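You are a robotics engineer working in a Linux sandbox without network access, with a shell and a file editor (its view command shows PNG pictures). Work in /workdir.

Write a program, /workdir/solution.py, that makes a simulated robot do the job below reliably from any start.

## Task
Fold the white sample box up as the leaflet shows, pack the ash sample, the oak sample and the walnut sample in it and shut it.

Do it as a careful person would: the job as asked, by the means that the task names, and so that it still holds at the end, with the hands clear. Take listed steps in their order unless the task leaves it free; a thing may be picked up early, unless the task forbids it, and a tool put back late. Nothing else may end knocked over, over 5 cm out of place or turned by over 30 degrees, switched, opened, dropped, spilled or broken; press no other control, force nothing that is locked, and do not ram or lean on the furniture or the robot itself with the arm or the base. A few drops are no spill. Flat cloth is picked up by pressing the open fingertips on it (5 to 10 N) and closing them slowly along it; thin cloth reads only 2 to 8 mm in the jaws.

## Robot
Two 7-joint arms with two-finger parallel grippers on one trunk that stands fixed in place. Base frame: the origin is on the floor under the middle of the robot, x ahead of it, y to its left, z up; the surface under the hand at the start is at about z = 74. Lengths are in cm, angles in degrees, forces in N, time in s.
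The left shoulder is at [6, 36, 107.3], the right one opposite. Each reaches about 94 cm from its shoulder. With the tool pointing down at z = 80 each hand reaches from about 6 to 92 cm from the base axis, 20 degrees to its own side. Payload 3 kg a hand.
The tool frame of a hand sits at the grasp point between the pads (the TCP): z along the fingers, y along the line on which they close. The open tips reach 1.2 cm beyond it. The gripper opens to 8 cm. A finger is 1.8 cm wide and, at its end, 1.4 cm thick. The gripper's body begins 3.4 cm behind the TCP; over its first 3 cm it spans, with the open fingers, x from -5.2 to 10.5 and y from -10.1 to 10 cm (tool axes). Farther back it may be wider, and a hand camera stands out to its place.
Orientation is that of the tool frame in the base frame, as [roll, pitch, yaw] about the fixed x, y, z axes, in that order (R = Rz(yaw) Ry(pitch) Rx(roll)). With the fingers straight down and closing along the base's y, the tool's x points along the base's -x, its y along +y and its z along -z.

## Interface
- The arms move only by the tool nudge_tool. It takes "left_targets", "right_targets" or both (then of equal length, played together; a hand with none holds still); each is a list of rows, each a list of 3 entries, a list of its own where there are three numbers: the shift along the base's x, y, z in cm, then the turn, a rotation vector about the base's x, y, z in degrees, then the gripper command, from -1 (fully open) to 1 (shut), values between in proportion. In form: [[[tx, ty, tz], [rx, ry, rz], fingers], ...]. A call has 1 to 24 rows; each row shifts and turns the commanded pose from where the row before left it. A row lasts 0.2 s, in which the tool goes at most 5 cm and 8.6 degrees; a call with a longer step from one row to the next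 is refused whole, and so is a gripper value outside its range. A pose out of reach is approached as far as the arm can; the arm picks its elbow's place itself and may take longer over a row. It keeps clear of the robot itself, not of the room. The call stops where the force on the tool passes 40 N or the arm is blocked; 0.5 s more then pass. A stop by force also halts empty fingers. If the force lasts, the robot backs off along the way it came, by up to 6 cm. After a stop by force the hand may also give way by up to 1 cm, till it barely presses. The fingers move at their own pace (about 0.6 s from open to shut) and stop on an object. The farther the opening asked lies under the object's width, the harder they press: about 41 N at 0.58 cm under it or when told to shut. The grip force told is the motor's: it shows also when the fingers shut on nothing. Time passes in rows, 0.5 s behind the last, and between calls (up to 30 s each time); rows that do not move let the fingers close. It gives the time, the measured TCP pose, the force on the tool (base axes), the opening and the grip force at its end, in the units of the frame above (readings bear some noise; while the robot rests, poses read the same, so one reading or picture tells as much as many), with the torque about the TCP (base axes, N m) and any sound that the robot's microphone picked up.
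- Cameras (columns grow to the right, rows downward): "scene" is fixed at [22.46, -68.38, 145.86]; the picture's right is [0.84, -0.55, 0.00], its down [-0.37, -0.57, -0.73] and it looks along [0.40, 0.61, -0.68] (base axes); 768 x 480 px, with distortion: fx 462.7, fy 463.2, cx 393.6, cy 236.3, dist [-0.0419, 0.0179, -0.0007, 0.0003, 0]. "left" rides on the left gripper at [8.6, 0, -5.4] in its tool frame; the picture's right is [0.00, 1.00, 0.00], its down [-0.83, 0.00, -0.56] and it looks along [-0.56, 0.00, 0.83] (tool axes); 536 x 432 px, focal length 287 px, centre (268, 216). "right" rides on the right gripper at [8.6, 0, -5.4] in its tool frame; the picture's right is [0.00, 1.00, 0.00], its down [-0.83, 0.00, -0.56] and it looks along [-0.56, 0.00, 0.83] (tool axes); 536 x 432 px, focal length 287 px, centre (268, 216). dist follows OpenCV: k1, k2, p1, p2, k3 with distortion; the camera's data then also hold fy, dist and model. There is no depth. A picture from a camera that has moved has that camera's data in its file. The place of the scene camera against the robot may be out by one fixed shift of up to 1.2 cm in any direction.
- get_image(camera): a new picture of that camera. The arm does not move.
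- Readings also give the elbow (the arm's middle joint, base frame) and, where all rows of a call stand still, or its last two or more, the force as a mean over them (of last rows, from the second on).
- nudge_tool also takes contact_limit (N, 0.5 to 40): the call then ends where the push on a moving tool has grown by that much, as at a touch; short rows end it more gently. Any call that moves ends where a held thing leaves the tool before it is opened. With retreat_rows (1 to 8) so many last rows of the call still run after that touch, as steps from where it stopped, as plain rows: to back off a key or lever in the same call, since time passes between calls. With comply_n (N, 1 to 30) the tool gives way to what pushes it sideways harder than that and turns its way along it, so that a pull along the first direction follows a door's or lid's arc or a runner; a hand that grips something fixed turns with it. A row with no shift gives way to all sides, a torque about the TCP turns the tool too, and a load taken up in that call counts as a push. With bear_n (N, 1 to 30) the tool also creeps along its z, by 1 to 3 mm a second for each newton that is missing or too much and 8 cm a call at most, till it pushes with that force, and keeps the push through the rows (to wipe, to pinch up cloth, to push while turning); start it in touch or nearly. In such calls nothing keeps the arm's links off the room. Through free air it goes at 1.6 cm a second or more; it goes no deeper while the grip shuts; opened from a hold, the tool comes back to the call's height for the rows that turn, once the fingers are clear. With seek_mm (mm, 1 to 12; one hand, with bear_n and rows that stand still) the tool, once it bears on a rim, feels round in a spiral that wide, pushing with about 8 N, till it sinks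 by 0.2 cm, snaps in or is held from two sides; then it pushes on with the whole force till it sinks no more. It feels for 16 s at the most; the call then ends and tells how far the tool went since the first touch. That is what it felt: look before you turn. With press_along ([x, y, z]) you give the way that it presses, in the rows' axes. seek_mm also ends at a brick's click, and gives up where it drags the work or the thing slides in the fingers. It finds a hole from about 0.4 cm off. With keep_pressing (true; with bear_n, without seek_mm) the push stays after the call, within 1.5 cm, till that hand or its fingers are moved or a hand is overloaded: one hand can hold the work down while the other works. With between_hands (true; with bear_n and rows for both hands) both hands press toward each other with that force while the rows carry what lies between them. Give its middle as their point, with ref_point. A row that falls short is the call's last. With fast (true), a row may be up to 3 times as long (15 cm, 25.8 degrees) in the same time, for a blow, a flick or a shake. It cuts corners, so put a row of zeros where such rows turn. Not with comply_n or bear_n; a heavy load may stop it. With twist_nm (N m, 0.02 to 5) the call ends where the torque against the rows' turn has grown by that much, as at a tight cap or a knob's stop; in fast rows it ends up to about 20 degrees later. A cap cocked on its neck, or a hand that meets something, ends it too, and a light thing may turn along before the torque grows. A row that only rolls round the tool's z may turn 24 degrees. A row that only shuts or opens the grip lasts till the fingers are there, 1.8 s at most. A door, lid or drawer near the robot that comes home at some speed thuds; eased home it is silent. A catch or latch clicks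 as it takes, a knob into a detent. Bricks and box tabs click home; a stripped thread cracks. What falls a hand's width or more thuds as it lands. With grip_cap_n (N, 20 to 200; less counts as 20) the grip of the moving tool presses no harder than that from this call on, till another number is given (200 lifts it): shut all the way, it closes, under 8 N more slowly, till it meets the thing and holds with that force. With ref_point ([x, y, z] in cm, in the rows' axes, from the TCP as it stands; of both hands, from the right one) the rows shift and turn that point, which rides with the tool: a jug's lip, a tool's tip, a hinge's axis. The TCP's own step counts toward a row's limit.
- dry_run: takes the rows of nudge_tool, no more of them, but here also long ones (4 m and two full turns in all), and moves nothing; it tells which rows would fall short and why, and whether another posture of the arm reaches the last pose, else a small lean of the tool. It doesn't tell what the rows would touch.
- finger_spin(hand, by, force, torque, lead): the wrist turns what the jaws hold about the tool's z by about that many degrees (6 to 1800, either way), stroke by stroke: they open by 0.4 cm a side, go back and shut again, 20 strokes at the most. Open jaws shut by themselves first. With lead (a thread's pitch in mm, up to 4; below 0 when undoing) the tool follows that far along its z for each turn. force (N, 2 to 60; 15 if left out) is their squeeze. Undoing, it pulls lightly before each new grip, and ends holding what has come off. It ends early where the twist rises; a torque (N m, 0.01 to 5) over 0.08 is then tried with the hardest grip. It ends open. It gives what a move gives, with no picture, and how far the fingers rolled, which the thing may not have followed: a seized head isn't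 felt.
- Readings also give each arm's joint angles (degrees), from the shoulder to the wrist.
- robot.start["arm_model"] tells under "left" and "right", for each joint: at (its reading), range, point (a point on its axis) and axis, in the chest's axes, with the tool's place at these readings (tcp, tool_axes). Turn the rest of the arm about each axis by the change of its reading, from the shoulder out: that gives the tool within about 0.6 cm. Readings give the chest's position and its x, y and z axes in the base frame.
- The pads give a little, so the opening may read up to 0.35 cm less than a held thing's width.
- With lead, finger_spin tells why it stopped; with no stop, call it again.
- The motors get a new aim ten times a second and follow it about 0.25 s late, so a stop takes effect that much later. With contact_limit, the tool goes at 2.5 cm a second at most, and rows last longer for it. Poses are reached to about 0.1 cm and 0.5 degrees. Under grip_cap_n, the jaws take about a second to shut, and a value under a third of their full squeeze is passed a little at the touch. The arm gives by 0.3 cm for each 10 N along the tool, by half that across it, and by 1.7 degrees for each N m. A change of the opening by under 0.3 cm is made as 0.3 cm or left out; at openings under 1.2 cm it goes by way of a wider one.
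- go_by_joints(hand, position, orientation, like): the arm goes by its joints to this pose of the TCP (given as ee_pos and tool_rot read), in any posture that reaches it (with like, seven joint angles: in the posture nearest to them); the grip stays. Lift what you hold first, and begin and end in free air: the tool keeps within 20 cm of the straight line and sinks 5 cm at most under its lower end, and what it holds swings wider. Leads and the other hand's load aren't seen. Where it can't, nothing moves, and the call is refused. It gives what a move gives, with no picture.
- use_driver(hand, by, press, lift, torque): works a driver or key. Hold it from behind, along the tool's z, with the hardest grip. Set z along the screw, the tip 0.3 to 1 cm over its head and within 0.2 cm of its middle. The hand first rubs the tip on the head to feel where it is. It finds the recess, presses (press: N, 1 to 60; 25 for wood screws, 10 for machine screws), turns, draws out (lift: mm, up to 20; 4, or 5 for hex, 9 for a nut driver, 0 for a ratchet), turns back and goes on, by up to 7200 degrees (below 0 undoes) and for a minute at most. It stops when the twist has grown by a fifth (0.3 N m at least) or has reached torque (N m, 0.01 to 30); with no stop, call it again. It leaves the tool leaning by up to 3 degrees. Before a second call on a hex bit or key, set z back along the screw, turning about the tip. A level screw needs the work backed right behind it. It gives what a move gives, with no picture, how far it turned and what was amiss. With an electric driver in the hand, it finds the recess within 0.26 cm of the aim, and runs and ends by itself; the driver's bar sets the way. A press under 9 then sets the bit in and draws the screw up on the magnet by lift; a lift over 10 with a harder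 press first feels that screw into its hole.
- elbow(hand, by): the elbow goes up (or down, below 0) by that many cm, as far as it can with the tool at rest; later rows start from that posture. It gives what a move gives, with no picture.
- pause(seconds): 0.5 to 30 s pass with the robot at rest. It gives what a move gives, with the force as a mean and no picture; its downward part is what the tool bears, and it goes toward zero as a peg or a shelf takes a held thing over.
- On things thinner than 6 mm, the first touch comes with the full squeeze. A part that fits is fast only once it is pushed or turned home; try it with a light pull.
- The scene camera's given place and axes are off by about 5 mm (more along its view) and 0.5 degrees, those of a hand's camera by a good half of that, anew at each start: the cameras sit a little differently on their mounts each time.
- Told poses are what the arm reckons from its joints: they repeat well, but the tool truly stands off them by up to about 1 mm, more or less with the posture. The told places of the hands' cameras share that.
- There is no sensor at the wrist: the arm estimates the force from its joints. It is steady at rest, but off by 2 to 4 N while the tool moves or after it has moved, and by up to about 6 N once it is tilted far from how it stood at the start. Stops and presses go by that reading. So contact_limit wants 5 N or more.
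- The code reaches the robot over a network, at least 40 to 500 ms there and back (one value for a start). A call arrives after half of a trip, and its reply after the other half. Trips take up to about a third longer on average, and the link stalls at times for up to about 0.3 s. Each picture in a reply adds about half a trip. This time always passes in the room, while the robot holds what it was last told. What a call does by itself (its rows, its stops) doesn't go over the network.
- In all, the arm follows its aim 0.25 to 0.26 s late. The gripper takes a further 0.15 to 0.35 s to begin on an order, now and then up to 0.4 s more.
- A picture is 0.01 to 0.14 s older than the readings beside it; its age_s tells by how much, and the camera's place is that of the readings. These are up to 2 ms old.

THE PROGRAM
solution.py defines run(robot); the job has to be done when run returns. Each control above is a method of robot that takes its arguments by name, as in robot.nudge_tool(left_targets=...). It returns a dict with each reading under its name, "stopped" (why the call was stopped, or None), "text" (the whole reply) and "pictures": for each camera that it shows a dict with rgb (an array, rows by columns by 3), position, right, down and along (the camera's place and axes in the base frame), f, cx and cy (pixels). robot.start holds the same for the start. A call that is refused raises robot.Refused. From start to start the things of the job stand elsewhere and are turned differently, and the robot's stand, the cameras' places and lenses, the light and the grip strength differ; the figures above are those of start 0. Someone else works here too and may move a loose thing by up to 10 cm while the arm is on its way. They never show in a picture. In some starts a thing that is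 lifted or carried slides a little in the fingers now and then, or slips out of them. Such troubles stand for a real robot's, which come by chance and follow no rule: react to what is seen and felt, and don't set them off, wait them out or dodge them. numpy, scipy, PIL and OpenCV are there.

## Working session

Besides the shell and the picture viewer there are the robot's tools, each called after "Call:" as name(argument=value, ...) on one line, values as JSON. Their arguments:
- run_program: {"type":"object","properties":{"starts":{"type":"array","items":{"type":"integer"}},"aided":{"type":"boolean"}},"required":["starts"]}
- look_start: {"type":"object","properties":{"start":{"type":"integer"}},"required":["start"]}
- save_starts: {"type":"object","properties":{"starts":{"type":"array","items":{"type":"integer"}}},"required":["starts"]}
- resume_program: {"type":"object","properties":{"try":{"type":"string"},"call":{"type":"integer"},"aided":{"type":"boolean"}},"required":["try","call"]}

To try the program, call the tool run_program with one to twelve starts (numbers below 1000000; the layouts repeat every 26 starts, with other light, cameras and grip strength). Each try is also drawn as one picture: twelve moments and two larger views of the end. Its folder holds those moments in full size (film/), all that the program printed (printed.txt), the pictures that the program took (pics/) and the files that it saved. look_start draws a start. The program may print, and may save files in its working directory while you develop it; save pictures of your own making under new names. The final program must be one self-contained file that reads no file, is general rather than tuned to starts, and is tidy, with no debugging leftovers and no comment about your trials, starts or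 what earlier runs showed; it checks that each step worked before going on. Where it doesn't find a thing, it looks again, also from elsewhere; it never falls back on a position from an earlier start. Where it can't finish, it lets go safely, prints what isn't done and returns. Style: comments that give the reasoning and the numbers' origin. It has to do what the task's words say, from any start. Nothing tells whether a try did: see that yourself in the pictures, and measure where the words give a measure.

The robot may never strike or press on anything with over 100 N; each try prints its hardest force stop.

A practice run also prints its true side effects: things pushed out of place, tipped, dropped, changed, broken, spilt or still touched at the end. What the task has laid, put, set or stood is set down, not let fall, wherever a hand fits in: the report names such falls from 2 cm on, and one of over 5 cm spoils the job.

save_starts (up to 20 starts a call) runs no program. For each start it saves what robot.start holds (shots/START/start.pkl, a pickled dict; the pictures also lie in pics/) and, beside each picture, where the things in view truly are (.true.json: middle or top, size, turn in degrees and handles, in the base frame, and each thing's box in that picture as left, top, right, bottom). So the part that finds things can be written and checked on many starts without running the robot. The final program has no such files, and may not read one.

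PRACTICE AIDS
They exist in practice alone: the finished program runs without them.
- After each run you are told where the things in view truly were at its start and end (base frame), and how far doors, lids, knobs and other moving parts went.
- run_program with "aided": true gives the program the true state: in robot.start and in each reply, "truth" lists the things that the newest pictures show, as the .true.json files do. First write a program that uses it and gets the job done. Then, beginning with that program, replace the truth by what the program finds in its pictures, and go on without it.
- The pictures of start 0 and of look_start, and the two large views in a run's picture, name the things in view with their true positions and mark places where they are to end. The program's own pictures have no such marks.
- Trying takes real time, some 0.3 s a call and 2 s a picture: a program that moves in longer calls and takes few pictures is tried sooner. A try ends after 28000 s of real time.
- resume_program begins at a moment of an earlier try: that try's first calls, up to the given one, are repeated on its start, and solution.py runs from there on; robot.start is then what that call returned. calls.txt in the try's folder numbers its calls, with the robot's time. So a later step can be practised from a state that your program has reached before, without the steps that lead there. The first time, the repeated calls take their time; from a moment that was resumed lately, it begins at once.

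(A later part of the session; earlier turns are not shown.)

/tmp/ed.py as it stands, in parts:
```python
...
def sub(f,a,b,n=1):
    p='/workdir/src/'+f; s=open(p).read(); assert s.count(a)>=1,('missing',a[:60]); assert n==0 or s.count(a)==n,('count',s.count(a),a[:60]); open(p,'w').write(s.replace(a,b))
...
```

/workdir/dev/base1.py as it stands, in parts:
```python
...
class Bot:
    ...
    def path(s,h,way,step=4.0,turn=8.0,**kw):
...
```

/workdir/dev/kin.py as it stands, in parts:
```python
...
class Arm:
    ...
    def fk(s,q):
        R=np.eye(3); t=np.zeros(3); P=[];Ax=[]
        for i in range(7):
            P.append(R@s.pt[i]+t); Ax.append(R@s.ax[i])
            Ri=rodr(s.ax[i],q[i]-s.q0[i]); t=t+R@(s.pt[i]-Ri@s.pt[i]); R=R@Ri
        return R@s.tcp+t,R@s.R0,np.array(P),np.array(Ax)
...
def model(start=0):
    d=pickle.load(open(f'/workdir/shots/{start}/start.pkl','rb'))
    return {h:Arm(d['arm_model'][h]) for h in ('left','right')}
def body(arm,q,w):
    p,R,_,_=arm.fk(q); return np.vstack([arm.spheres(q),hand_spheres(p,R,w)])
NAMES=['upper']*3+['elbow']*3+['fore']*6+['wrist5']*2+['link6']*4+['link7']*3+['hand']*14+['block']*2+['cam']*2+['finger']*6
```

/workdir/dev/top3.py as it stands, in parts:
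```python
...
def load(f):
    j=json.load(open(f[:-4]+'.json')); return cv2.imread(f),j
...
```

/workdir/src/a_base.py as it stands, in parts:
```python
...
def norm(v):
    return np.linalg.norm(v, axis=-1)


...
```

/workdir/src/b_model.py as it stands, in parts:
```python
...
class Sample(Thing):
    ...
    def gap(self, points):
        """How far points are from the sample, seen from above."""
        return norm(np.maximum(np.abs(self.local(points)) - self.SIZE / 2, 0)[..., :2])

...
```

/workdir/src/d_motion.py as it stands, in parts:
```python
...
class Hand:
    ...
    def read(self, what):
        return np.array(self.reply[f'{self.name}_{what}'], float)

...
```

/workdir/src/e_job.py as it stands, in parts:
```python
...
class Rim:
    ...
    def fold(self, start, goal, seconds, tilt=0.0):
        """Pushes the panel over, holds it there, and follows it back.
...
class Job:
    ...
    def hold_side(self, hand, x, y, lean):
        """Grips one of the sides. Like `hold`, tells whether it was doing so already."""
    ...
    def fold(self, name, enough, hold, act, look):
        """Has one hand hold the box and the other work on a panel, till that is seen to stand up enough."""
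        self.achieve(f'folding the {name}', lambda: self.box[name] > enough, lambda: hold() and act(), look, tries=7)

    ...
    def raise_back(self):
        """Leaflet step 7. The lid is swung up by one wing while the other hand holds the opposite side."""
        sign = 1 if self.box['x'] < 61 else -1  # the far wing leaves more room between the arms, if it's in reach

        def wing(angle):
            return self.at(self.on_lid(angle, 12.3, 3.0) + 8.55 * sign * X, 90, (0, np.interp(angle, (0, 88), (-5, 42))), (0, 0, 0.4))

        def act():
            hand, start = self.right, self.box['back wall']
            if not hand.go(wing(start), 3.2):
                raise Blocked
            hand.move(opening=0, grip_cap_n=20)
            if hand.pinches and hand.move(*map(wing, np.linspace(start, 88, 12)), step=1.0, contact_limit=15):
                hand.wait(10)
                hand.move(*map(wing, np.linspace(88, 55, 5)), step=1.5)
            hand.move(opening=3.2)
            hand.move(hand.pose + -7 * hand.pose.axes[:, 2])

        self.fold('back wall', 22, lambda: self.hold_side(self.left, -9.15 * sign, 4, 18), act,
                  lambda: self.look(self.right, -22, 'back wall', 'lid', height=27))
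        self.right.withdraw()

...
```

```bash
cd /workdir; cat dev/mock2.py; cat dev/kin.py; cat dev/calls.py; cat dev/tr.sh; ls runs | tail -20
```

```text
"""kinematic stand-in with faked vision: mock2.py LAYOUTS [first stage] [last stage]"""
import sys,pickle,traceback,glob,json,os; sys.path.insert(0,'/workdir/dev')
import kin, numpy as np
from scipy.spatial.transform import Rotation as Rot
np.set_printoptions(suppress=True,linewidth=200,precision=1)
G={}; src=''.join(open(f).read() for f in sorted(glob.glob('/workdir/src/[a-e]_*.py'))); open('/tmp/solution.py','w').write(src)
exec(compile(src,'/tmp/solution.py','exec'),G); globals().update({k:v for k,v in G.items() if not k.startswith('__')})
class Refused(Exception): pass
def world(s):
    f=f'/workdir/shots/{s}/world.pkl'
    if os.path.exists(f): return pickle.load(open(f,'rb'))
    st=pickle.load(open(f'/workdir/shots/{s}/start.pkl','rb')); T={}
    for g in glob.glob(f'/workdir/shots/{s}/pics/*.true.json'):
        for t in json.load(open(g))['things']: T[t['name']]=t
    v=[View(st['pictures'][c],np.zeros(6)) for c in ('left','right')]; b=T['white sample box']; box=(*b['centre'][:2],wrap(b['yaw']-180))
    e=None
    for w in (v,[v[0],v[0]],[v[1],v[1]]):
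        e=find_table_edge(w,Box(*box))
        if e and abs(wrap(e-38.5,5))<1.2 and 37<e<55: break
    else: e=None
    W=dict(box=box,edge=e,obst=find_obstacles(v,Box(*box),e or 43.5),samples=[(*t['centre'][:2],t['yaw']) for k,t in sorted(T.items()) if k.endswith(' sample')])
    pickle.dump(W,open(f,'wb')); return W
class Mock:
    Refused=Refused
    def __init__(s,start):
        s.M=kin.model(start); d=pickle.load(open(f'/workdir/shots/{start}/start.pkl','rb')); s.W=W=world(start)
        s.q={h:np.radians(d[h+'_joint angles']) for h in s.M}; s.w={h:8.0 for h in s.M}; s.keep={h:False for h in s.M}
        s.p={h:np.array(d[h+'_ee_pos']) for h in s.M}; s.R={h:Rot.from_euler('xyz',d[h+'_tool_rot'],degrees=True).as_matrix() for h in s.M}
        s.F={h:[0,0,0] for h in s.M}; s.t=0; s.n=0; s.start=s.reply(); s.samples=[Sample(*x) for x in W['samples']]; s.held=None; s.said=set(); s.acts=[]
    def say(s,*a):
        w=s.where()
        if (w,a[0][:4]) not in s.said: s.said.add((w,a[0][:4])); print('   ',s.n,w,*a)
    def reply(s,stopped=None):
        r=dict(stopped=stopped,text='click',t=s.t)
        for h in s.M:
            r.update({h+'_ee_pos':list(s.p[h]),h+'_tool_rot':list(Rot.from_matrix(s.R[h]).as_euler('xyz',degrees=True)),h+'_wrist_force':s.F[h],h+'_gripper_width':s.w[h],h+'_joint angles':list(np.degrees(s.q[h]))})
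            if s.keep[h]: r[h+'_still pressing with']=1
        return r
    def get_image(s,camera):
        s.n+=1; R=s.R[camera]; ax=R@np.array([[0,1,0],[-0.83,0,-0.56],[-0.56,0,0.83]]).T
        return dict(pictures={camera:dict(rgb=np.zeros((432,536,3),'u1'),position=s.p[camera]+R@[8.6,0,-5.4],right=ax[:,0],down=ax[:,1],along=ax[:,2],f=287,cx=268,cy=216)},text='')
    def pause(s,seconds): s.n+=1; s.t+=seconds; return s.reply()
    def gaps(s):
        B=[kin.body(s.M[x],s.q[x],s.w[x]) for x in s.M]; d,u,v=kin.gap(*B); worst=(d,kin.NAMES[u],kin.NAMES[v]); o=(99,'')
        ob=s.W['obst']
        if len(ob):
            front=ob[ob[:,0]<np.percentile(ob[:,0],40)]
            for b in B:
                h=np.clip(b[:,2]-74,0,27); d=np.hypot(s.tree.query(b[:,:2]-np.outer(0.42*h,[1,0]))[0]*0.92,np.maximum(b[:,2]-74-27,0))-b[:,3]; o=min(o,(d.min(),kin.NAMES[d.argmin()]))
        return worst,o
    def go_by_joints(s,hand,position,orientation,like):
        s.n+=1; h=hand; a=s.M[h]; p=np.array(position); R=Rot.from_euler('xyz',orientation,degrees=True).as_matrix(); qp=np.radians(like); s.keep[h]=False
        q,e=a.ik(p,R,qp,it=120,pull=0.2,qp=qp); worst=(99,); ob=(99,); dev=0; low=0; q0=s.q[h]; p0=s.p[h]
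        if e>0.3: s.say('refused swing',h,p); raise Refused()
        for k in np.linspace(0,1,9):
            s.q[h]=q0+k*(q-q0); pe=a.fk(s.q[h])[0]; u=(p-p0); t=np.clip((pe-p0)@u/max(u@u,1e-9),0,1); dev=max(dev,np.linalg.norm(pe-p0-t*u)); low=min(low,pe[2]-min(p[2],p0[2]))
            g,o=s.gaps(); worst=min(worst,g); ob=min(ob,o)
        s.p[h]=p; s.R[h]=R; s.t+=2.5
        if worst[0]<2.5 or dev>12 or min(p[2],p0[2])+low<83 or ob[0]<1: s.say('swing',h,'dev %.1f low %.1f'%(dev,low),'gap %.1f %s/%s'%worst,'leaflet %.1f'%ob[0])
        return s.reply()
    def where(s): return '>'.join(f.name+':%d'%f.lineno for f in traceback.extract_stack() if f.filename.endswith('solution.py') and f.name not in('move','run','press','swing','achieve','<lambda>','fold'))
    def nudge_tool(s,left_targets=None,right_targets=None,**k):
        s.n+=1; h,rows=('left',left_targets) if left_targets else ('right',right_targets); assert 1<=len(rows)<=24
        s.F[h]=list(-k['bear_n']*np.array(k['press_along'])) if 'bear_n' in k else [0,0,0]; s.keep[h]='keep_pressing' in k
        worst=(99,); ob=(99,); bad=None; stopped=None; low=99; where=s.where()
        for d,rv,g in rows:
            assert np.linalg.norm(d)<=5.001 and np.linalg.norm(rv)<=8.6 and -1<=g<=1,(d,rv,g)
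            s.p[h]=s.p[h]+d; s.R[h]=Rot.from_rotvec(rv,degrees=True).as_matrix()@s.R[h]; s.w[h]=4*(1-g)
            tips=min((s.p[h]+s.R[h]@np.array([x,sg*(s.w[h]/2+1.0),1.2]))[2] for sg in (-1,1) for x in (-.9,.9))
            under=[m for m in s.samples if m.gap(s.p[h]+s.R[h]@[0,0,1.2])<1] if h=='left' else []
            if h=='left':
                if g==1 and 'pick' in where and under: s.held=under[0]
                if s.held and g<1: s.held=None
                m=s.held or (under[0] if under and 'drag' in where and 'bear_n' in k else None)
                if m: m.state[:2]+=d[:2]; m.state[2]+=rv[2]
                if s.held: s.w[h]=3.9
                if 'spread' in where and s.w[h]>4.7:
                    for m in s.samples:
                        l=s.job.box.local(m.centre)
                        if max(abs(l))<8: m.state[:2]=s.job.box.point((6*np.sign(l[0]),l[1],0))[:2]
            if g==1 and 'grip_cap_n' in k and not s.held: s.pinch=h
            if g<1 and getattr(s,'pinch',0)==h: s.pinch=None
            if g==1 and ('hold_side' in where or 'raise_back' in where) and not s.held: s.w[h]=0.3
            floor=75.7 if 'drag' in where else 74.1
            if k.get('contact_limit',99)<8.5 and d[2]<-0.05 and tips<floor and not ('touch_down' in where and (s.p[h]+s.R[h]@[0,0,1.2])[0]-4<s.W['edge']): s.p[h][2]+=floor-tips; stopped='touch'
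            s.q[h],e=s.M[h].ik(s.p[h],s.R[h],s.q[h],it=30); q=np.degrees(s.q[h])
            if e>0.3: bad='unreachable by %.1f q=%s'%(e,q.round())
            elif q[3]<30: bad=bad or 'stretched q4=%.0f'%q[3]
            elif q[3]>166: bad=bad or 'cramped q4=%.0f'%q[3]
            elif q[5]<12: bad=bad or 'wrist singular q6=%.0f'%q[5]
            hs=kin.hand_spheres(s.p[h],s.R[h],s.w[h])[:18]; low=min(low,(hs[:,2]-hs[:,3]).min()-74)
            g_,o=s.gaps(); worst=min(worst,g_); ob=min(ob,o); s.t+=0.2
            if stopped: break
        s.t+=0.7
        o=[h[0]+' '+bad] if bad else []
        if worst[0]<2.5: o.append('gap %.1f %s/%s'%worst)
        if ob[0]<0.8: o.append('leaflet %.1f %s'%ob)
        if low<0.6: o.append('low %.1f'%low)
        if o: s.say(*o)
        return s.reply(stopped)
NOM={'far side':(33,83),'near side':(33,83),'far back ear':(86,),'near back ear':(86,),'far front ear':(86,),'near front ear':(86,),'front wall':(42,89.5),'far wing':(90,),'near wing':(90,),'flap':(59,),'back wall':(34,),'lid':(92,)}
def go(s,first,last):
    m=Mock(s); W=m.W; W['edge']=38.5+5*round((W['edge']-38.5)/5); m.tree=spatial.KDTree(np.r_[W['obst'],[[200,0]]])
    def samples_in(view,middle,half):
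        o=[]
        for i,t in enumerate(m.samples):
            if np.all(abs(t.state[:2]-middle[:2])<np.add(half,1.5)) and view.covers(view.project(t.rim)[0]).all(): c=t.copy(); c.fit=0.9; c.darkness=i; o.append(c)
        return o
    def fit(self,views,panels=(),*a,**k):
        for p in panels:
            if m.acted and p in NOM and not (p=='lid' and 'back wall' in panels) and not('side' in p and len(panels)>1): self.box[p]=next((a for a in NOM[p] if a>self.box[p]+1),NOM[p][-1])
            n=sum(view.in_sight(self.box,[p])[1].sum() for view in views)
            if n<8 and p!='wall top': m.say('sees only',n,'of',p)
        m.acted=False
        return True
    G.update(samples_in=samples_in,find_blank=lambda v:Box(*W['box']),find_table_edge=lambda *a:W['edge'],find_obstacles=lambda *a:W['obst'],agreement=lambda *a:1,close_in=lambda *a:0,refine=lambda *a:0)
    class J(Job): pass
    J.fit=fit; m.acted=False
    for n in ('bring','drag','push_blank','push_ear','roll_over','close_lid'):
        def w(self,*a,_n=n,**k):
            m.acts.append(_n[0]); m.acted=_n in('push_ear','roll_over','close_lid'); return getattr(Job,_n)(self,*a,**k)
        setattr(J,n,w)
    rf=RF
    def f(self,*a,**k): m.acted=True; return rf(self,*a,**k)
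    Rim.fold=f
    op=m.pause
    def pause(seconds):
        if seconds>=10: m.acted=True
        return op(seconds)
    m.pause=pause
    m.job=job=J(m); S=['survey','clear_table','place_blank','calibrate','fold_sides','fold_ears','fold_front','fold_lid_rims','raise_back','pack','shut']
    print('layout',s,'edge %.1f'%W['edge'],np.array(W['box']))
    try:
        for n in S[:S.index(last)+1]: getattr(job,n)()
        if last=='shut':
            for h in (job.left,job.right): h.rise(13)
            for h in (job.left,job.right): h.withdraw()
    except Stuck as e: print('    STUCK',e)
    print('    done',''.join(m.acts),m.n,'calls %d s'%m.t,job.box.state[:3],[x.state[:2].round().tolist() for x in m.samples] if last!='shut' else '')
RF=Rim.fold
if __name__=='__main__':
    for s in eval(sys.argv[1]): go(s,None,sys.argv[2] if len(sys.argv)>2 else 'shut')
import numpy as np, pickle, math
from scipy.spatial.transform import Rotation as Rot
def rodr(a,t):
    K=np.array([[0,-a[2],a[1]],[a[2],0,-a[0]],[-a[1],a[0],0]]); return np.eye(3)+math.sin(t)*K+(1-math.cos(t))*K@K
class Arm:
    def __init__(s,m,chest=(0,0,107.3)):
        s.q0=np.radians(m['at']); s.lim=np.radians(m['range']); s.pt=np.array(m['point'])+chest
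        s.ax=np.array(m['axis']); s.ax/=np.linalg.norm(s.ax,axis=1)[:,None]
        s.tcp=np.array(m['tcp'])+chest; u,_,v=np.linalg.svd(np.array(m['tool_axes']).T); s.R0=u@v
    def fk(s,q):
        R=np.eye(3); t=np.zeros(3); P=[];Ax=[]
        for i in range(7):
            P.append(R@s.pt[i]+t); Ax.append(R@s.ax[i])
            Ri=rodr(s.ax[i],q[i]-s.q0[i]); t=t+R@(s.pt[i]-Ri@s.pt[i]); R=R@Ri
        return R@s.tcp+t,R@s.R0,np.array(P),np.array(Ax)
    def ik(s,p,R,q,it=40,pull=0.0,qp=None):
        q=q.copy()
        for k in range(it):
            pe,Re,P,Ax=s.fk(q)
            e=np.r_[p-pe,30*Rot.from_matrix(R@Re.T).as_rotvec()]
            if np.abs(e).max()<0.01 and not (pull and k<it-8): break
            J=np.vstack([np.cross(Ax,pe-P).T,30*Ax.T])
            n=np.linalg.norm(e); ee=e*min(1,6/max(n,1e-9))
            Ji=J.T@np.linalg.inv(J@J.T+0.5*np.eye(6)); dq=Ji@ee
            if pull and k<it-8: dq+=pull*(np.eye(7)-Ji@J)@(qp-q)
            q=np.clip(q+dq,s.lim[:,0],s.lim[:,1])
        return q,np.linalg.norm(e)
    def spheres(s,q):
        p,R,P,Ax=s.fk(q); S,U,E,W,F=P[1],P[2],P[3],P[4],P[6]
        n=lambda v:v/np.linalg.norm(v)
        z5=Ax[4]*np.sign(Ax[4]@(W-E)); sg=1 if s.pt[0,1]>0 else -1; y5=sg*Ax[5]; up=-R[:,2]; x6=n((F-W)-up*((F-W)@up))
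        o=[(S+(U-S)*k,6.5) for k in (0.3,0.55,0.8)]+[(E+Ax[3]*k,6.2) for k in (-5,0,5)]
        o+=[(W+z5*a+y5*b,r) for a,b,r in ((-32,0,6),(-26,0,6),(-21,2,5.8),(-16,5,4.6),(-11,7.5,3.6),(-6,8,4),(0,8,5),(0,4,5.2))]
        o+=[(W+x6*a+up*b+y5*c,r) for a,b,c,r in ((0,0,-0.5,4.7),(4.4,1.5,0,4.9),(8.8,3.7,0,4.6),(8.8,-1,0,4.7))]
        o+=[(p+R@np.array(c),r) for c,r in (((0,0,-13),4.6),((0,4*sg,-13),3.2),((0,7.3*sg,-13),3.0))]
        return np.array([np.r_[c,r] for c,r in o])
def hand_spheres(p,R,w):
    o=[((0,y,z),r) for y in np.linspace(-7.6,7.6,7) for z,r in ((-5.7,2.4),(-7.6,3.0))]
    o+=[((-3.7,0,z),1.8) for z in (-5.4,-7)]+[((8.8,0,-5.5),2.2),((5.5,0,-6.5),1.0)]
    for sg in (-1,1): o+=[((0,sg*(w/2+0.7),0.4),0.9),((0,sg*(w/2+0.9),-1),1.05),((0,sg*(w/2+1.3),-2.5),1.35)]
    return np.array([np.r_[p+R@np.array(c),r] for c,r in o])
def gap(a,b):
    d=np.linalg.norm(a[:,None,:3]-b[None,:,:3],axis=2)-a[:,3:]-b[:,3]
    i,j=np.unravel_index(d.argmin(),d.shape); return d[i,j],i,j
def model(start=0):
    d=pickle.load(open(f'/workdir/shots/{start}/start.pkl','rb'))
    return {h:Arm(d['arm_model'][h]) for h in ('left','right')}
def body(arm,q,w):
    p,R,_,_=arm.fk(q); return np.vstack([arm.spheres(q),hand_spheres(p,R,w)])
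NAMES=['upper']*3+['elbow']*3+['fore']*6+['wrist5']*2+['link6']*4+['link7']*3+['hand']*14+['block']*2+['cam']*2+['finger']*6
"""calls.py RUN a b [regex on tag]"""
import pickle,numpy as np,sys,glob,re
np.set_printoptions(suppress=True,linewidth=200,precision=2)
d=sorted(glob.glob('/workdir/runs/'+sys.argv[1]+'*'))[0]; L=pickle.load(open(d+'/log.pkl','rb')); base=pickle.load(open(d+'/state.pkl','rb'))['base']
for i,l in enumerate(L,1+base):
    r=l['r']; t=l['tag'].split('>')[-1]
    if int(sys.argv[2])<=i<=int(sys.argv[3]) and 'right_ee_pos' in r and re.search(sys.argv[4] if len(sys.argv)>4 else '.',t):
        h='left' if 'left_targets' in l['kw'] or l['kw'].get('hand')=='left' else 'right'; o='right' if h=='left' else 'left'
        print(i,'%.0f'%r['t'],t,l['kw'].get('bear_n',''),h[0],np.array(r[h+'_ee_pos']),np.array(r[h+'_wrist_force']).round(0),'w%.2f'%r[h+'_gripper_width'],o[0],np.array(r[o+'_wrist_force']).round(0),r[o+'_wrist_torque'][2],'STOP' if r['stopped'] else '',*([np.array(r[h+'_joint angles']).round()] if 'q' in sys.argv else []))
# tr.sh RUNPREFIX... : show traces
for r in "$@"; do for d in /workdir/runs/$r $(ls -d /workdir/runs/${r}_* 2>/dev/null); do [ -d $d ] || continue; echo "== $(basename $d)"; cut -c1-${W:-210} $d/trace.txt | grep -E "${G:-.}"; done; done
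036_start10
037_start10
038_start10
039_start10
040_start0
040_start1
040_start18
040_start8
041_start0
041_start1
042_start0
043_start1
043_start18
044_start1
044_start18
045_start18
046_start18
047_start18
048_start18
049_start18
```

```bash
cd /workdir; cat dev/ed.py; cat dev/vt.py; python3 - <<'E'
exec(open('/workdir/dev/ed.py').read())
sub('/workdir/dev/mock2.py',"worst=(d,kin.NAMES[u],kin.NAMES[v]); o=(99,'')","worst=(d,kin.NAMES[u],kin.NAMES[v]); o=(99,''); d,u,v=kin.gap(B[0][:21],B[1][:21]); s.link=min(s.link,(d,kin.NAMES[u],kin.NAMES[v]))")
sub('/workdir/dev/mock2.py',"worst=(99,); ob=(99,); bad=None;","s.link=(99,); worst=(99,); ob=(99,); bad=None;")
sub('/workdir/dev/mock2.py',"worst=(99,); ob=(99,); dev=0;","s.link=(99,); worst=(99,); ob=(99,); dev=0;")
sub('/workdir/dev/mock2.py',"        if ob[0]<0.8: o.append","        if s.link[0]<float(os.environ.get('LINK',8.5)): o.append('link %.1f %s/%s'%s.link)\n        if ob[0]<0.8: o.append")
E
time python3 dev/mock2.py '[18,1]'
```

```text
import re
def sub(f,a,b,n=1):
    p='/workdir/src/'+f; s=open(p).read(); assert s.count(a)>=1,('missing',a[:60]); assert n==0 or s.count(a)==n,('count',s.count(a),a[:60]); open(p,'w').write(s.replace(a,b))
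def fn(f,name,new):
    """replace a def (function or method) by name"""
    p='/workdir/src/'+f; s=open(p).read()
    m=list(re.finditer(r'^( {0,4})(@\w+\n *)?def '+name+r'\(',s,re.M)); assert len(m)==1,(name,len(m)); m=m[0]
    ind=len(m.group(1)); e=re.compile(r'\n\n+(?= {0,%d}\S)'%ind).search(s,m.end())
    end=e.start() if e else len(s.rstrip('\n'))
    if not new.strip(): s=s[:m.start()]+s[e.end():]
    else: s=s[:m.start()]+new.strip('\n')+s[end:]
    open(p,'w').write(s)
import sys,glob,json,pickle,time
import numpy as np,cv2
np.set_printoptions(suppress=True,linewidth=200,precision=2)
exec(''.join(open('/workdir/src/'+f).read() for f in ('a_base.py','b_model.py','c_vision.py')))
def start(s):
    st=pickle.load(open(f'/workdir/shots/{s}/start.pkl','rb')); T={}
    for f in glob.glob(f'/workdir/shots/{s}/pics/*.true.json'):
        for t in json.load(open(f))['things']: T[t['name']]=t
    return {c:View(st['pictures'][c],np.zeros(6)) for c in ('left','right')},T
def draw(view,things,k=1):
    im=cv2.resize(np.ascontiguousarray(np.asarray(view.picture['rgb'])[...,::-1]),None,fx=k,fy=k,interpolation=cv2.INTER_CUBIC)
    for t in things:
        marks,shown=view.in_sight(t); e=view.evidence(t,marks[None],0.2)[0]
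        for p,s,v in zip(view.project(marks[:,0])[0],shown,e):
            if s: cv2.circle(im,tuple(((p+.5)*k*16-8).astype(int).tolist()),20,(0,200,0) if v>0.4 else (0,0,255),-1,cv2.LINE_AA,4)
    return im
def sheet(ims,cols):
    ims=list(ims)
    while len(ims)%cols: ims.append(ims[0]*0)
    cv2.imwrite('/workdir/v/a.png',np.vstack([np.hstack(ims[i:i+cols]) for i in range(0,len(ims),cols)]))
layout 18 edge 53.5 [70.2 -5.5 17. ]
    done bbppppppprbbdbc 595 calls 993 s [64.4  0.2 -0. ] 
layout 1 edge 38.5 [ 66.2  -1.2 -47. ]
    done bbpppppppprbbbc 608 calls 1024 s [55.9 -3.3 -1.3] Traceback (most recent call last):
  File "<stdin>", line 2, in <module>
  File "<string>", line 3, in sub
FileNotFoundError: [Errno 2] No such file or directory: '/workdir/src//workdir/dev/mock2.py'

real	0m17.950s
user	0m17.660s
sys	0m0.372s
```

```bash
cd /workdir; python3 - <<'E'
exec(open('/workdir/dev/ed.py').read())
f='../dev/mock2.py'
sub(f,"worst=(d,kin.NAMES[u],kin.NAMES[v]); o=(99,'')","worst=(d,kin.NAMES[u],kin.NAMES[v]); o=(99,''); d,u,v=kin.gap(B[0][:21],B[1][:21]); s.link=min(s.link,(d,kin.NAMES[u],kin.NAMES[v]))")
sub(f,"worst=(99,); ob=(99,); bad=None;","s.link=(99,); worst=(99,); ob=(99,); bad=None;")
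sub(f,"worst=(99,); ob=(99,); dev=0;","s.link=(99,); worst=(99,); ob=(99,); dev=0;")
sub(f,"        if ob[0]<0.8: o.append","        if s.link[0]<float(os.environ.get('LINK',8.5)): o.append('link %.1f %s/%s'%s.link)\n        if ob[0]<0.8: o.append")
E
time python3 dev/mock2.py '[18,1,0,2]'
```

```text
layout 18 edge 53.5 [70.2 -5.5 17. ]
    317 fold_front:1211>roll_over:1196 link 8.2 link6/link7
    338 fold_lid_rims:1232>hold:1083>go:647 link 7.8 link6/link7
    339 fold_lid_rims:1232>hold:1083>go:649 link 7.9 link6/link7
    344 fold_lid_rims:1232>look:843 link 8.1 link6/link7
    349 fold_lid_rims:1232>act:1223>lift:735>break_crease:721>touch_down:694>go:649 link 7.1 link7/link7
    350 fold_lid_rims:1232>act:1223>lift:735>break_crease:721>touch_down:696>feel_down:608 link 7.0 link7/link7
    351 fold_lid_rims:1232>act:1223>lift:735>break_crease:721>touch_down:697 link 7.0 link7/link7
    352 fold_lid_rims:1232>act:1223>lift:735>break_crease:722>prise:703 link 7.0 link7/link7
    353 fold_lid_rims:1232>act:1223>lift:735>break_crease:722>prise:709 link 7.0 link7/link7
    355 fold_lid_rims:1232>act:1223>lift:735>break_crease:723>back_off:716 link 7.2 link7/link7
    356 fold_lid_rims:1232>act:1223>lift:736>touch_down:694>go:647 link 7.1 link7/link7
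    357 fold_lid_rims:1232>act:1223>lift:736>touch_down:696>feel_down:608 link 7.0 link7/link7
    358 fold_lid_rims:1232>act:1223>lift:736>touch_down:697 link 7.0 link7/link7
    359 fold_lid_rims:1232>act:1223>lift:737>prise:703 link 7.0 link7/link7
    360 fold_lid_rims:1232>act:1223>lift:737>prise:709 link 7.0 link7/link7
    362 fold_lid_rims:1232>act:1227 link 6.0 link7/link7
    365 fold_lid_rims:1232>look:841>go:644>rise:623 link 8.5 link7/link7
    371 fold_lid_rims:1232>hold:1083>go:644>rise:623 link 6.6 link6/link7
    383 fold_lid_rims:1232>act:1223>lift:732>go:649 link 7.4 link7/link7
    420 raise_back:1262>hold_side:1093>go:644>rise:623 link 7.2 link6/link7
    435 raise_back:1262>act:1256 link 6.0 link6/link7
    437 raise_back:1262>act:1258 link 6.0 link6/link7
    done bbppppppprbbdbc 595 calls 993 s [64.4  0.2 -0. ] 
layout 1 edge 38.5 [ 66.2  -1.2 -47. ]
    346 fold_front:1211>roll_over:1196 link 8.2 link6/link7
    367 fold_lid_rims:1232>hold:1083>go:647 link 7.7 link6/link7
    368 fold_lid_rims:1232>hold:1083>go:649 link 7.9 link6/link7
    373 fold_lid_rims:1232>look:843 link 8.1 link6/link7
    378 fold_lid_rims:1232>act:1223>lift:735>break_crease:721>touch_down:694>go:649 link 7.1 link7/link7
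    379 fold_lid_rims:1232>act:1223>lift:735>break_crease:721>touch_down:696>feel_down:608 link 7.0 link7/link7
    380 fold_lid_rims:1232>act:1223>lift:735>break_crease:721>touch_down:697 link 7.0 link7/link7
    381 fold_lid_rims:1232>act:1223>lift:735>break_crease:722>prise:703 link 7.0 link7/link7
    382 fold_lid_rims:1232>act:1223>lift:735>break_crease:722>prise:709 link 7.0 link7/link7
    384 fold_lid_rims:1232>act:1223>lift:735>break_crease:723>back_off:716 link 7.2 link7/link7
    385 fold_lid_rims:1232>act:1223>lift:736>touch_down:694>go:647 link 7.1 link7/link7
    386 fold_lid_rims:1232>act:1223>lift:736>touch_down:696>feel_down:608 link 7.0 link7/link7
    387 fold_lid_rims:1232>act:1223>lift:736>touch_down:697 link 7.0 link7/link7
    388 fold_lid_rims:1232>act:1223>lift:737>prise:703 link 7.0 link7/link7
    389 fold_lid_rims:1232>act:1223>lift:737>prise:709 link 7.0 link7/link7
    391 fold_lid_rims:1232>act:1227 link 6.0 link7/link7
    394 fold_lid_rims:1232>look:841>go:644>rise:623 link 8.5 link7/link7
    400 fold_lid_rims:1232>hold:1083>go:644>rise:623 link 6.6 link6/link7
    411 fold_lid_rims:1232>act:1223>lift:735>break_crease:721>touch_down:694>go:647 link 7.8 link6/link7
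    458 raise_back:1262>hold_side:1093>go:644>rise:623 link 7.2 link6/link7
    done bbpppppppprbbbc 608 calls 1024 s [55.9 -3.3 -1.3] 
layout 0 edge 48.5 [ 65.9 -13.1 -14. ]
    347 fold_front:1211>roll_over:1196 link 8.2 link6/link7
    368 fold_lid_rims:1232>hold:1083>go:647 link 7.7 link6/link7
    369 fold_lid_rims:1232>hold:1083>go:649 link 7.9 link6/link7
    374 fold_lid_rims:1232>look:843 link 8.1 link6/link7
    379 fold_lid_rims:1232>act:1223>lift:735>break_crease:721>touch_down:694>go:649 link 7.1 link7/link7
    380 fold_lid_rims:1232>act:1223>lift:735>break_crease:721>touch_down:696>feel_down:608 link 7.0 link7/link7
    381 fold_lid_rims:1232>act:1223>lift:735>break_crease:721>touch_down:697 link 7.0 link7/link7
    382 fold_lid_rims:1232>act:1223>lift:735>break_crease:722>prise:703 link 7.0 link7/link7
    383 fold_lid_rims:1232>act:1223>lift:735>break_crease:722>prise:709 link 7.0 link7/link7
    385 fold_lid_rims:1232>act:1223>lift:735>break_crease:723>back_off:716 link 7.2 link7/link7
    386 fold_lid_rims:1232>act:1223>lift:736>touch_down:694>go:647 link 7.1 link7/link7
    387 fold_lid_rims:1232>act:1223>lift:736>touch_down:696>feel_down:608 link 7.0 link7/link7
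    388 fold_lid_rims:1232>act:1223>lift:736>touch_down:697 link 7.0 link7/link7
    389 fold_lid_rims:1232>act:1223>lift:737>prise:703 link 7.0 link7/link7
    390 fold_lid_rims:1232>act:1223>lift:737>prise:709 link 7.0 link7/link7
    392 fold_lid_rims:1232>act:1227 link 6.0 link7/link7
    395 fold_lid_rims:1232>look:841>go:644>rise:623 link 8.5 link7/link7
    401 fold_lid_rims:1232>hold:1083>go:644>rise:623 link 6.6 link6/link7
    413 fold_lid_rims:1232>act:1223>lift:732>go:649 link 7.4 link7/link7
    450 raise_back:1262>hold_side:1093>go:644>rise:623 link 7.2 link6/link7
    done bbdbppppppprbbbc 599 calls 1007 s [59.2 -3.8 -0.4] 
layout 2 edge 43.5 [ 61.4 -13.2 -18. ]
    321 fold_front:1211>roll_over:1196 link 8.2 link6/link7
    342 fold_lid_rims:1232>hold:1083>go:647 link 7.7 link6/link7
    343 fold_lid_rims:1232>hold:1083>go:649 link 7.9 link6/link7
    348 fold_lid_rims:1232>look:843 link 8.1 link6/link7
    353 fold_lid_rims:1232>act:1223>lift:735>break_crease:721>touch_down:694>go:649 link 7.1 link7/link7
    354 fold_lid_rims:1232>act:1223>lift:735>break_crease:721>touch_down:696>feel_down:608 link 7.0 link7/link7
    355 fold_lid_rims:1232>act:1223>lift:735>break_crease:721>touch_down:697 link 7.0 link7/link7
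    356 fold_lid_rims:1232>act:1223>lift:735>break_crease:722>prise:703 link 7.0 link7/link7
    357 fold_lid_rims:1232>act:1223>lift:735>break_crease:722>prise:709 link 7.0 link7/link7
    359 fold_lid_rims:1232>act:1223>lift:735>break_crease:723>back_off:716 link 7.2 link7/link7
    360 fold_lid_rims:1232>act:1223>lift:736>touch_down:694>go:647 link 7.1 link7/link7
    361 fold_lid_rims:1232>act:1223>lift:736>touch_down:696>feel_down:608 link 7.0 link7/link7
    362 fold_lid_rims:1232>act:1223>lift:736>touch_down:697 link 7.0 link7/link7
    363 fold_lid_rims:1232>act:1223>lift:737>prise:703 link 7.0 link7/link7
    364 fold_lid_rims:1232>act:1223>lift:737>prise:709 link 7.0 link7/link7
    366 fold_lid_rims:1232>act:1227 link 6.0 link7/link7
    369 fold_lid_rims:1232>look:841>go:644>rise:623 link 8.5 link7/link7
    375 fold_lid_rims:1232>hold:1083>go:644>rise:623 link 6.7 link6/link7
    387 fold_lid_rims:1232>act:1223>lift:732>go:649 link 7.4 link7/link7
    424 raise_back:1262>hold_side:1093>go:644>rise:623 link 7.2 link6/link7
    done bbbpppppprbbbc 573 calls 963 s [54.4 -4.  -0.3] 
real	0m32.054s
user	0m31.700s
sys	0m0.548s
```

```bash
cd /workdir; cat > dev/selfc.py <<'E'
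import sys,glob,pickle,numpy as np,itertools; sys.path.insert(0,'/workdir/dev')
import kin
np.set_printoptions(suppress=True,linewidth=200,precision=1)
M=kin.model(0)
def segd(a,b,c,d):
    t=np.linspace(0,1,25)[:,None]; return np.linalg.norm((a+t*(b-a))[:,None]-(c+t*(d-c))[None],axis=2).min()
def pts(h,q):
    p,R,P,Ax=M[h].fk(np.radians(q)); up=-R[:,2]; return dict(E=P[3],W=P[4],J7=p+20.7*up,F=p+10*up,T=p)
SEG=[('E','W'),('W','J7'),('J7','F'),('F','T')]
def D(ql,qr):
    a,b=pts('left',ql),pts('right',qr); return np.array([[segd(a[s[0]],a[s[1]],b[u[0]],b[u[1]]) for u in SEG] for s in SEG])
if __name__=='__main__':
    ok=[];bad=[]
    for f in sorted(glob.glob('/workdir/runs/*/log.pkl')):
        try: L=pickle.load(open(f,'rb'))
        except Exception as e: continue
        for i,l in enumerate(L):
            r=l.get('r') if isinstance(l,dict) else None
            if not r or 'left_joint angles' not in r: continue
            if np.linalg.norm(np.subtract(r['left_ee_pos'],r['right_ee_pos']))>40 and 'meet' not in r['text']: continue
            d=D(r['left_joint angles'],r['right_joint angles']); B=[kin.body(M[h],np.radians(r[h+'_joint angles']),8)[:21] for h in M]
            (bad if 'meet the other' in r['text'] else ok).append((f.split('/')[-2],i,l.get('tag','')[-40:],d,kin.gap(*B)[0]))
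    for b in bad: print(b[:3],'link %.1f'%b[4],b[3].ravel())
    A=np.array([o[3] for o in ok]); print(len(ok)); print(A.min(0))
    for o in sorted(ok,key=lambda o:o[4])[:12]: print(o[:3],'link %.1f'%o[4],o[3].ravel())
E
python3 dev/selfc.py; python3 - <<'E'
import pickle
L=pickle.load(open('/workdir/runs/049_start18/log.pkl','rb'))
for l in L:
    if 'meet the other' in l['r']['text']: print(l['tag'],[x for x in l['r']['text'].split('\n') if 'meet' in x])
E
```

```text
('034_start10', 16, '') link 6.6 [22.6 22.7 24.5 24.5 17.5 17.4 17.5 17.9 17.5 17.4 14.6 13.3 21.  20.7 14.6 10.7]
('034_start10', 20, '') link 6.6 [22.6 22.7 24.6 24.6 17.5 17.5 17.6 18.  17.5 17.5 14.6 13.3 21.  20.7 14.7 10.7]
('049_start18', 144, 'raise_back>fold>act:1256') link 7.5 [24.9 16.4 16.4 19.5 27.  18.3 18.1 19.6 29.4 21.7 21.2 22.1 34.8 27.6 23.8 23.5]
('049_start18', 146, 'raise_back>fold>act:1260') link 7.5 [25.1 16.5 16.5 19.4 27.2 18.5 18.2 19.5 29.6 21.9 21.4 22.1 35.1 27.9 23.9 23.5]
('049_start18', 158, 'raise_back>fold>act:1256') link 7.4 [24.8 16.3 16.3 19.4 26.9 18.2 17.9 19.5 29.3 21.6 21.1 22.  34.7 27.5 23.7 23.4]
('049_start18', 160, 'raise_back>fold>act:1260') link 7.4 [24.9 16.3 16.3 19.4 26.9 18.3 18.  19.4 29.3 21.6 21.1 21.9 34.8 27.6 23.7 23.4]
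('049_start18', 172, 'raise_back>fold>act:1256') link 7.6 [24.8 16.3 16.3 19.5 26.9 18.2 18.  19.6 29.3 21.6 21.2 22.1 34.7 27.5 23.8 23.5]
('049_start18', 174, 'raise_back>fold>act:1260') link 7.6 [25.  16.5 16.5 19.5 27.1 18.5 18.2 19.6 29.5 21.8 21.3 22.1 35.  27.8 23.9 23.6]
('049_start18', 186, 'raise_back>fold>act:1256') link 7.5 [24.6 16.1 16.1 19.4 26.7 18.  17.8 19.4 29.1 21.4 21.  21.9 34.7 27.4 23.7 23.4]
('049_start18', 188, 'raise_back>fold>act:1260') link 7.4 [24.7 16.1 16.1 19.3 26.7 18.1 17.8 19.3 29.1 21.4 21.  21.9 34.6 27.4 23.6 23.3]
('049_start18', 200, 'raise_back>fold>act:1256') link 7.6 [24.8 16.3 16.3 19.5 26.9 18.2 18.  19.5 29.3 21.6 21.2 22.1 34.8 27.5 23.8 23.5]
('049_start18', 202, 'raise_back>fold>act:1260') link 7.4 [24.7 16.2 16.2 19.2 26.8 18.2 17.9 19.3 29.3 21.5 21.  21.9 34.9 27.6 23.8 23.4]
2124
[[17.7 16.1 16.1 18. ]
 [ 9.7  9.7 15.7 15.1]
 [ 9.7  9.7 13.8 11.7]
 [13.5 13.5 13.8  9.3]]
('035_start10', 45, '') link -2.0 [18.5 18.5 25.7 27.2  9.7  9.7 17.6 20.4  9.7  9.7 15.6 15.6 13.5 13.5 15.4 13.8]
('035_start10', 54, '') link -1.8 [18.5 18.5 25.9 27.4  9.8  9.8 17.7 20.6  9.7  9.7 15.9 15.9 13.5 13.5 15.6 14.1]
('035_start10', 55, '') link -1.8 [18.6 18.6 25.9 27.4  9.9  9.9 17.8 20.6  9.8  9.8 15.9 15.9 13.6 13.6 15.7 14.1]
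('035_start10', 35, '') link -1.6 [18.5 18.5 25.8 27.2  9.8  9.8 17.8 20.3  9.8  9.8 15.8 15.7 13.9 13.9 15.6 13.8]
('035_start10', 44, '') link -1.6 [18.5 18.5 26.1 27.6  9.8  9.8 17.9 20.7  9.7  9.7 16.  16.  13.5 13.5 15.8 14.2]
('035_start10', 56, '') link -1.3 [19.7 19.7 26.8 28.2 11.  11.  18.6 21.3 10.9 10.9 16.6 16.6 14.3 14.3 16.4 14.8]
('035_start10', 46, '') link -1.0 [19.8 19.8 27.  28.4 11.1 11.1 18.8 21.4 11.  11.  16.9 16.9 14.3 14.3 16.6 15.1]
('035_start10', 49, '') link -0.6 [19.8 19.8 27.1 28.4 11.1 11.1 18.9 21.4 11.  11.  17.  17.  14.5 14.5 16.8 15.2]
('035_start10', 34, '') link -0.6 [19.2 19.2 26.9 28.3 10.5 10.5 18.8 21.4 10.4 10.4 16.8 16.8 14.  14.  16.5 14.9]
('035_start10', 50, '') link -0.5 [20.1 20.1 27.4 28.7 11.4 11.4 19.2 21.7 11.3 11.3 17.3 17.3 14.7 14.7 17.1 15.5]
('035_start10', 26, '') link -0.5 [17.7 17.7 24.5 24.8  9.7  9.7 16.8 17.7  9.7  9.7 14.9 14.1 16.5 16.5 14.9 12.4]
('035_start10', 39, '') link -0.4 [20.2 20.2 27.4 28.6 11.5 11.5 19.3 21.6 11.5 11.5 17.3 17.3 14.9 14.9 17.1 15.4]
raise_back>fold>act:1256 ['right hand out of reach, approached as far as the arm can: row 8 (row 8: the arm would meet the other arm; short by 0.8 cm and 1.0 degrees)']
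raise_back>fold>act:1260 ['right hand out of reach, approached as far as the arm can: row 1 (row 1: the arm would meet the other arm; short by 3.4 cm and 0.0 degrees)']
raise_back>fold>act:1256 ['right hand out of reach, approached as far as the arm can: row 21 (row 21: the arm would meet the other arm; short by 0.6 cm and 1.0 degrees)']
raise_back>fold>act:1260 ['right hand out of reach, approached as far as the arm can: row 1 (row 1: the arm would meet the other arm; short by 3.5 cm and 0.0 degrees)']
raise_back>fold>act:1256 ['right hand out of reach, approached as far as the arm can: row 21 (row 21: the arm would meet the other arm; short by 0.6 cm and 1.0 degrees)']
raise_back>fold>act:1260 ['right hand out of reach, approached as far as the arm can: row 1 (row 1: the arm would meet the other arm; short by 3.4 cm and 0.0 degrees)']
raise_back>fold>act:1256 ['right hand out of reach, approached as far as the arm can: row 21 (row 21: the arm would meet the other arm; short by 0.6 cm and 1.0 degrees)']
raise_back>fold>act:1260 ['right hand out of reach, approached as far as the arm can: row 1 (row 1: the arm would meet the other arm; short by 3.5 cm and 0.0 degrees)']
raise_back>fold>act:1256 ['right hand out of reach, approached as far as the arm can: row 21 (row 21: the arm would meet the other arm; short by 0.6 cm and 1.0 degrees)']
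raise_back>fold>act:1260 ['right hand out of reach, approached as far as the arm can: row 1 (row 1: the arm would meet the other arm; short by 3.2 cm and 0.0 degrees)']
```

```bash
cd /workdir; python3 - <<'E'
exec(open('/workdir/dev/ed.py').read())
f='../dev/mock2.py'
sub(f,"s.link=min(s.link,(d,kin.NAMES[u],kin.NAMES[v]))","s.link=min(s.link,(d+3,kin.NAMES[u],kin.NAMES[v]))\n        if d<14: D=selfc.D(*[np.degrees(s.q[x]) for x in s.M]); s.link=min(s.link,(min(D[0].min(),D[:,0].min())-9.5,'forearm','+9.5'))")
sub(f,"import kin, numpy","import kin, selfc, numpy")
sub('e_job.py',"""        self.fold('back wall', 22, lambda: self.hold_side(self.left, -9.15 * sign, 4, 18), act,""","""        self.fold('back wall', 22, lambda: self.hold_side(self.left, -9.15 * sign, 4.8, 33), act,""")
E
time python3 dev/mock2.py '[18,1,0,2]'
```

```text
layout 18 edge 53.5 [70.2 -5.5 17. ]
    done bbppppppprbbdbc 595 calls 993 s [64.4  0.2 -0. ] 
layout 1 edge 38.5 [ 66.2  -1.2 -47. ]
    done bbpppppppprbbbc 608 calls 1024 s [55.9 -3.3 -1.3] 
layout 0 edge 48.5 [ 65.9 -13.1 -14. ]
    done bbdbppppppprbbbc 599 calls 1007 s [59.2 -3.8 -0.4] 
layout 2 edge 43.5 [ 61.4 -13.2 -18. ]
    done bbbpppppprbbbc 573 calls 963 s [54.4 -4.  -0.3] 
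real	0m37.941s
user	0m37.470s
sys	0m0.628s
```

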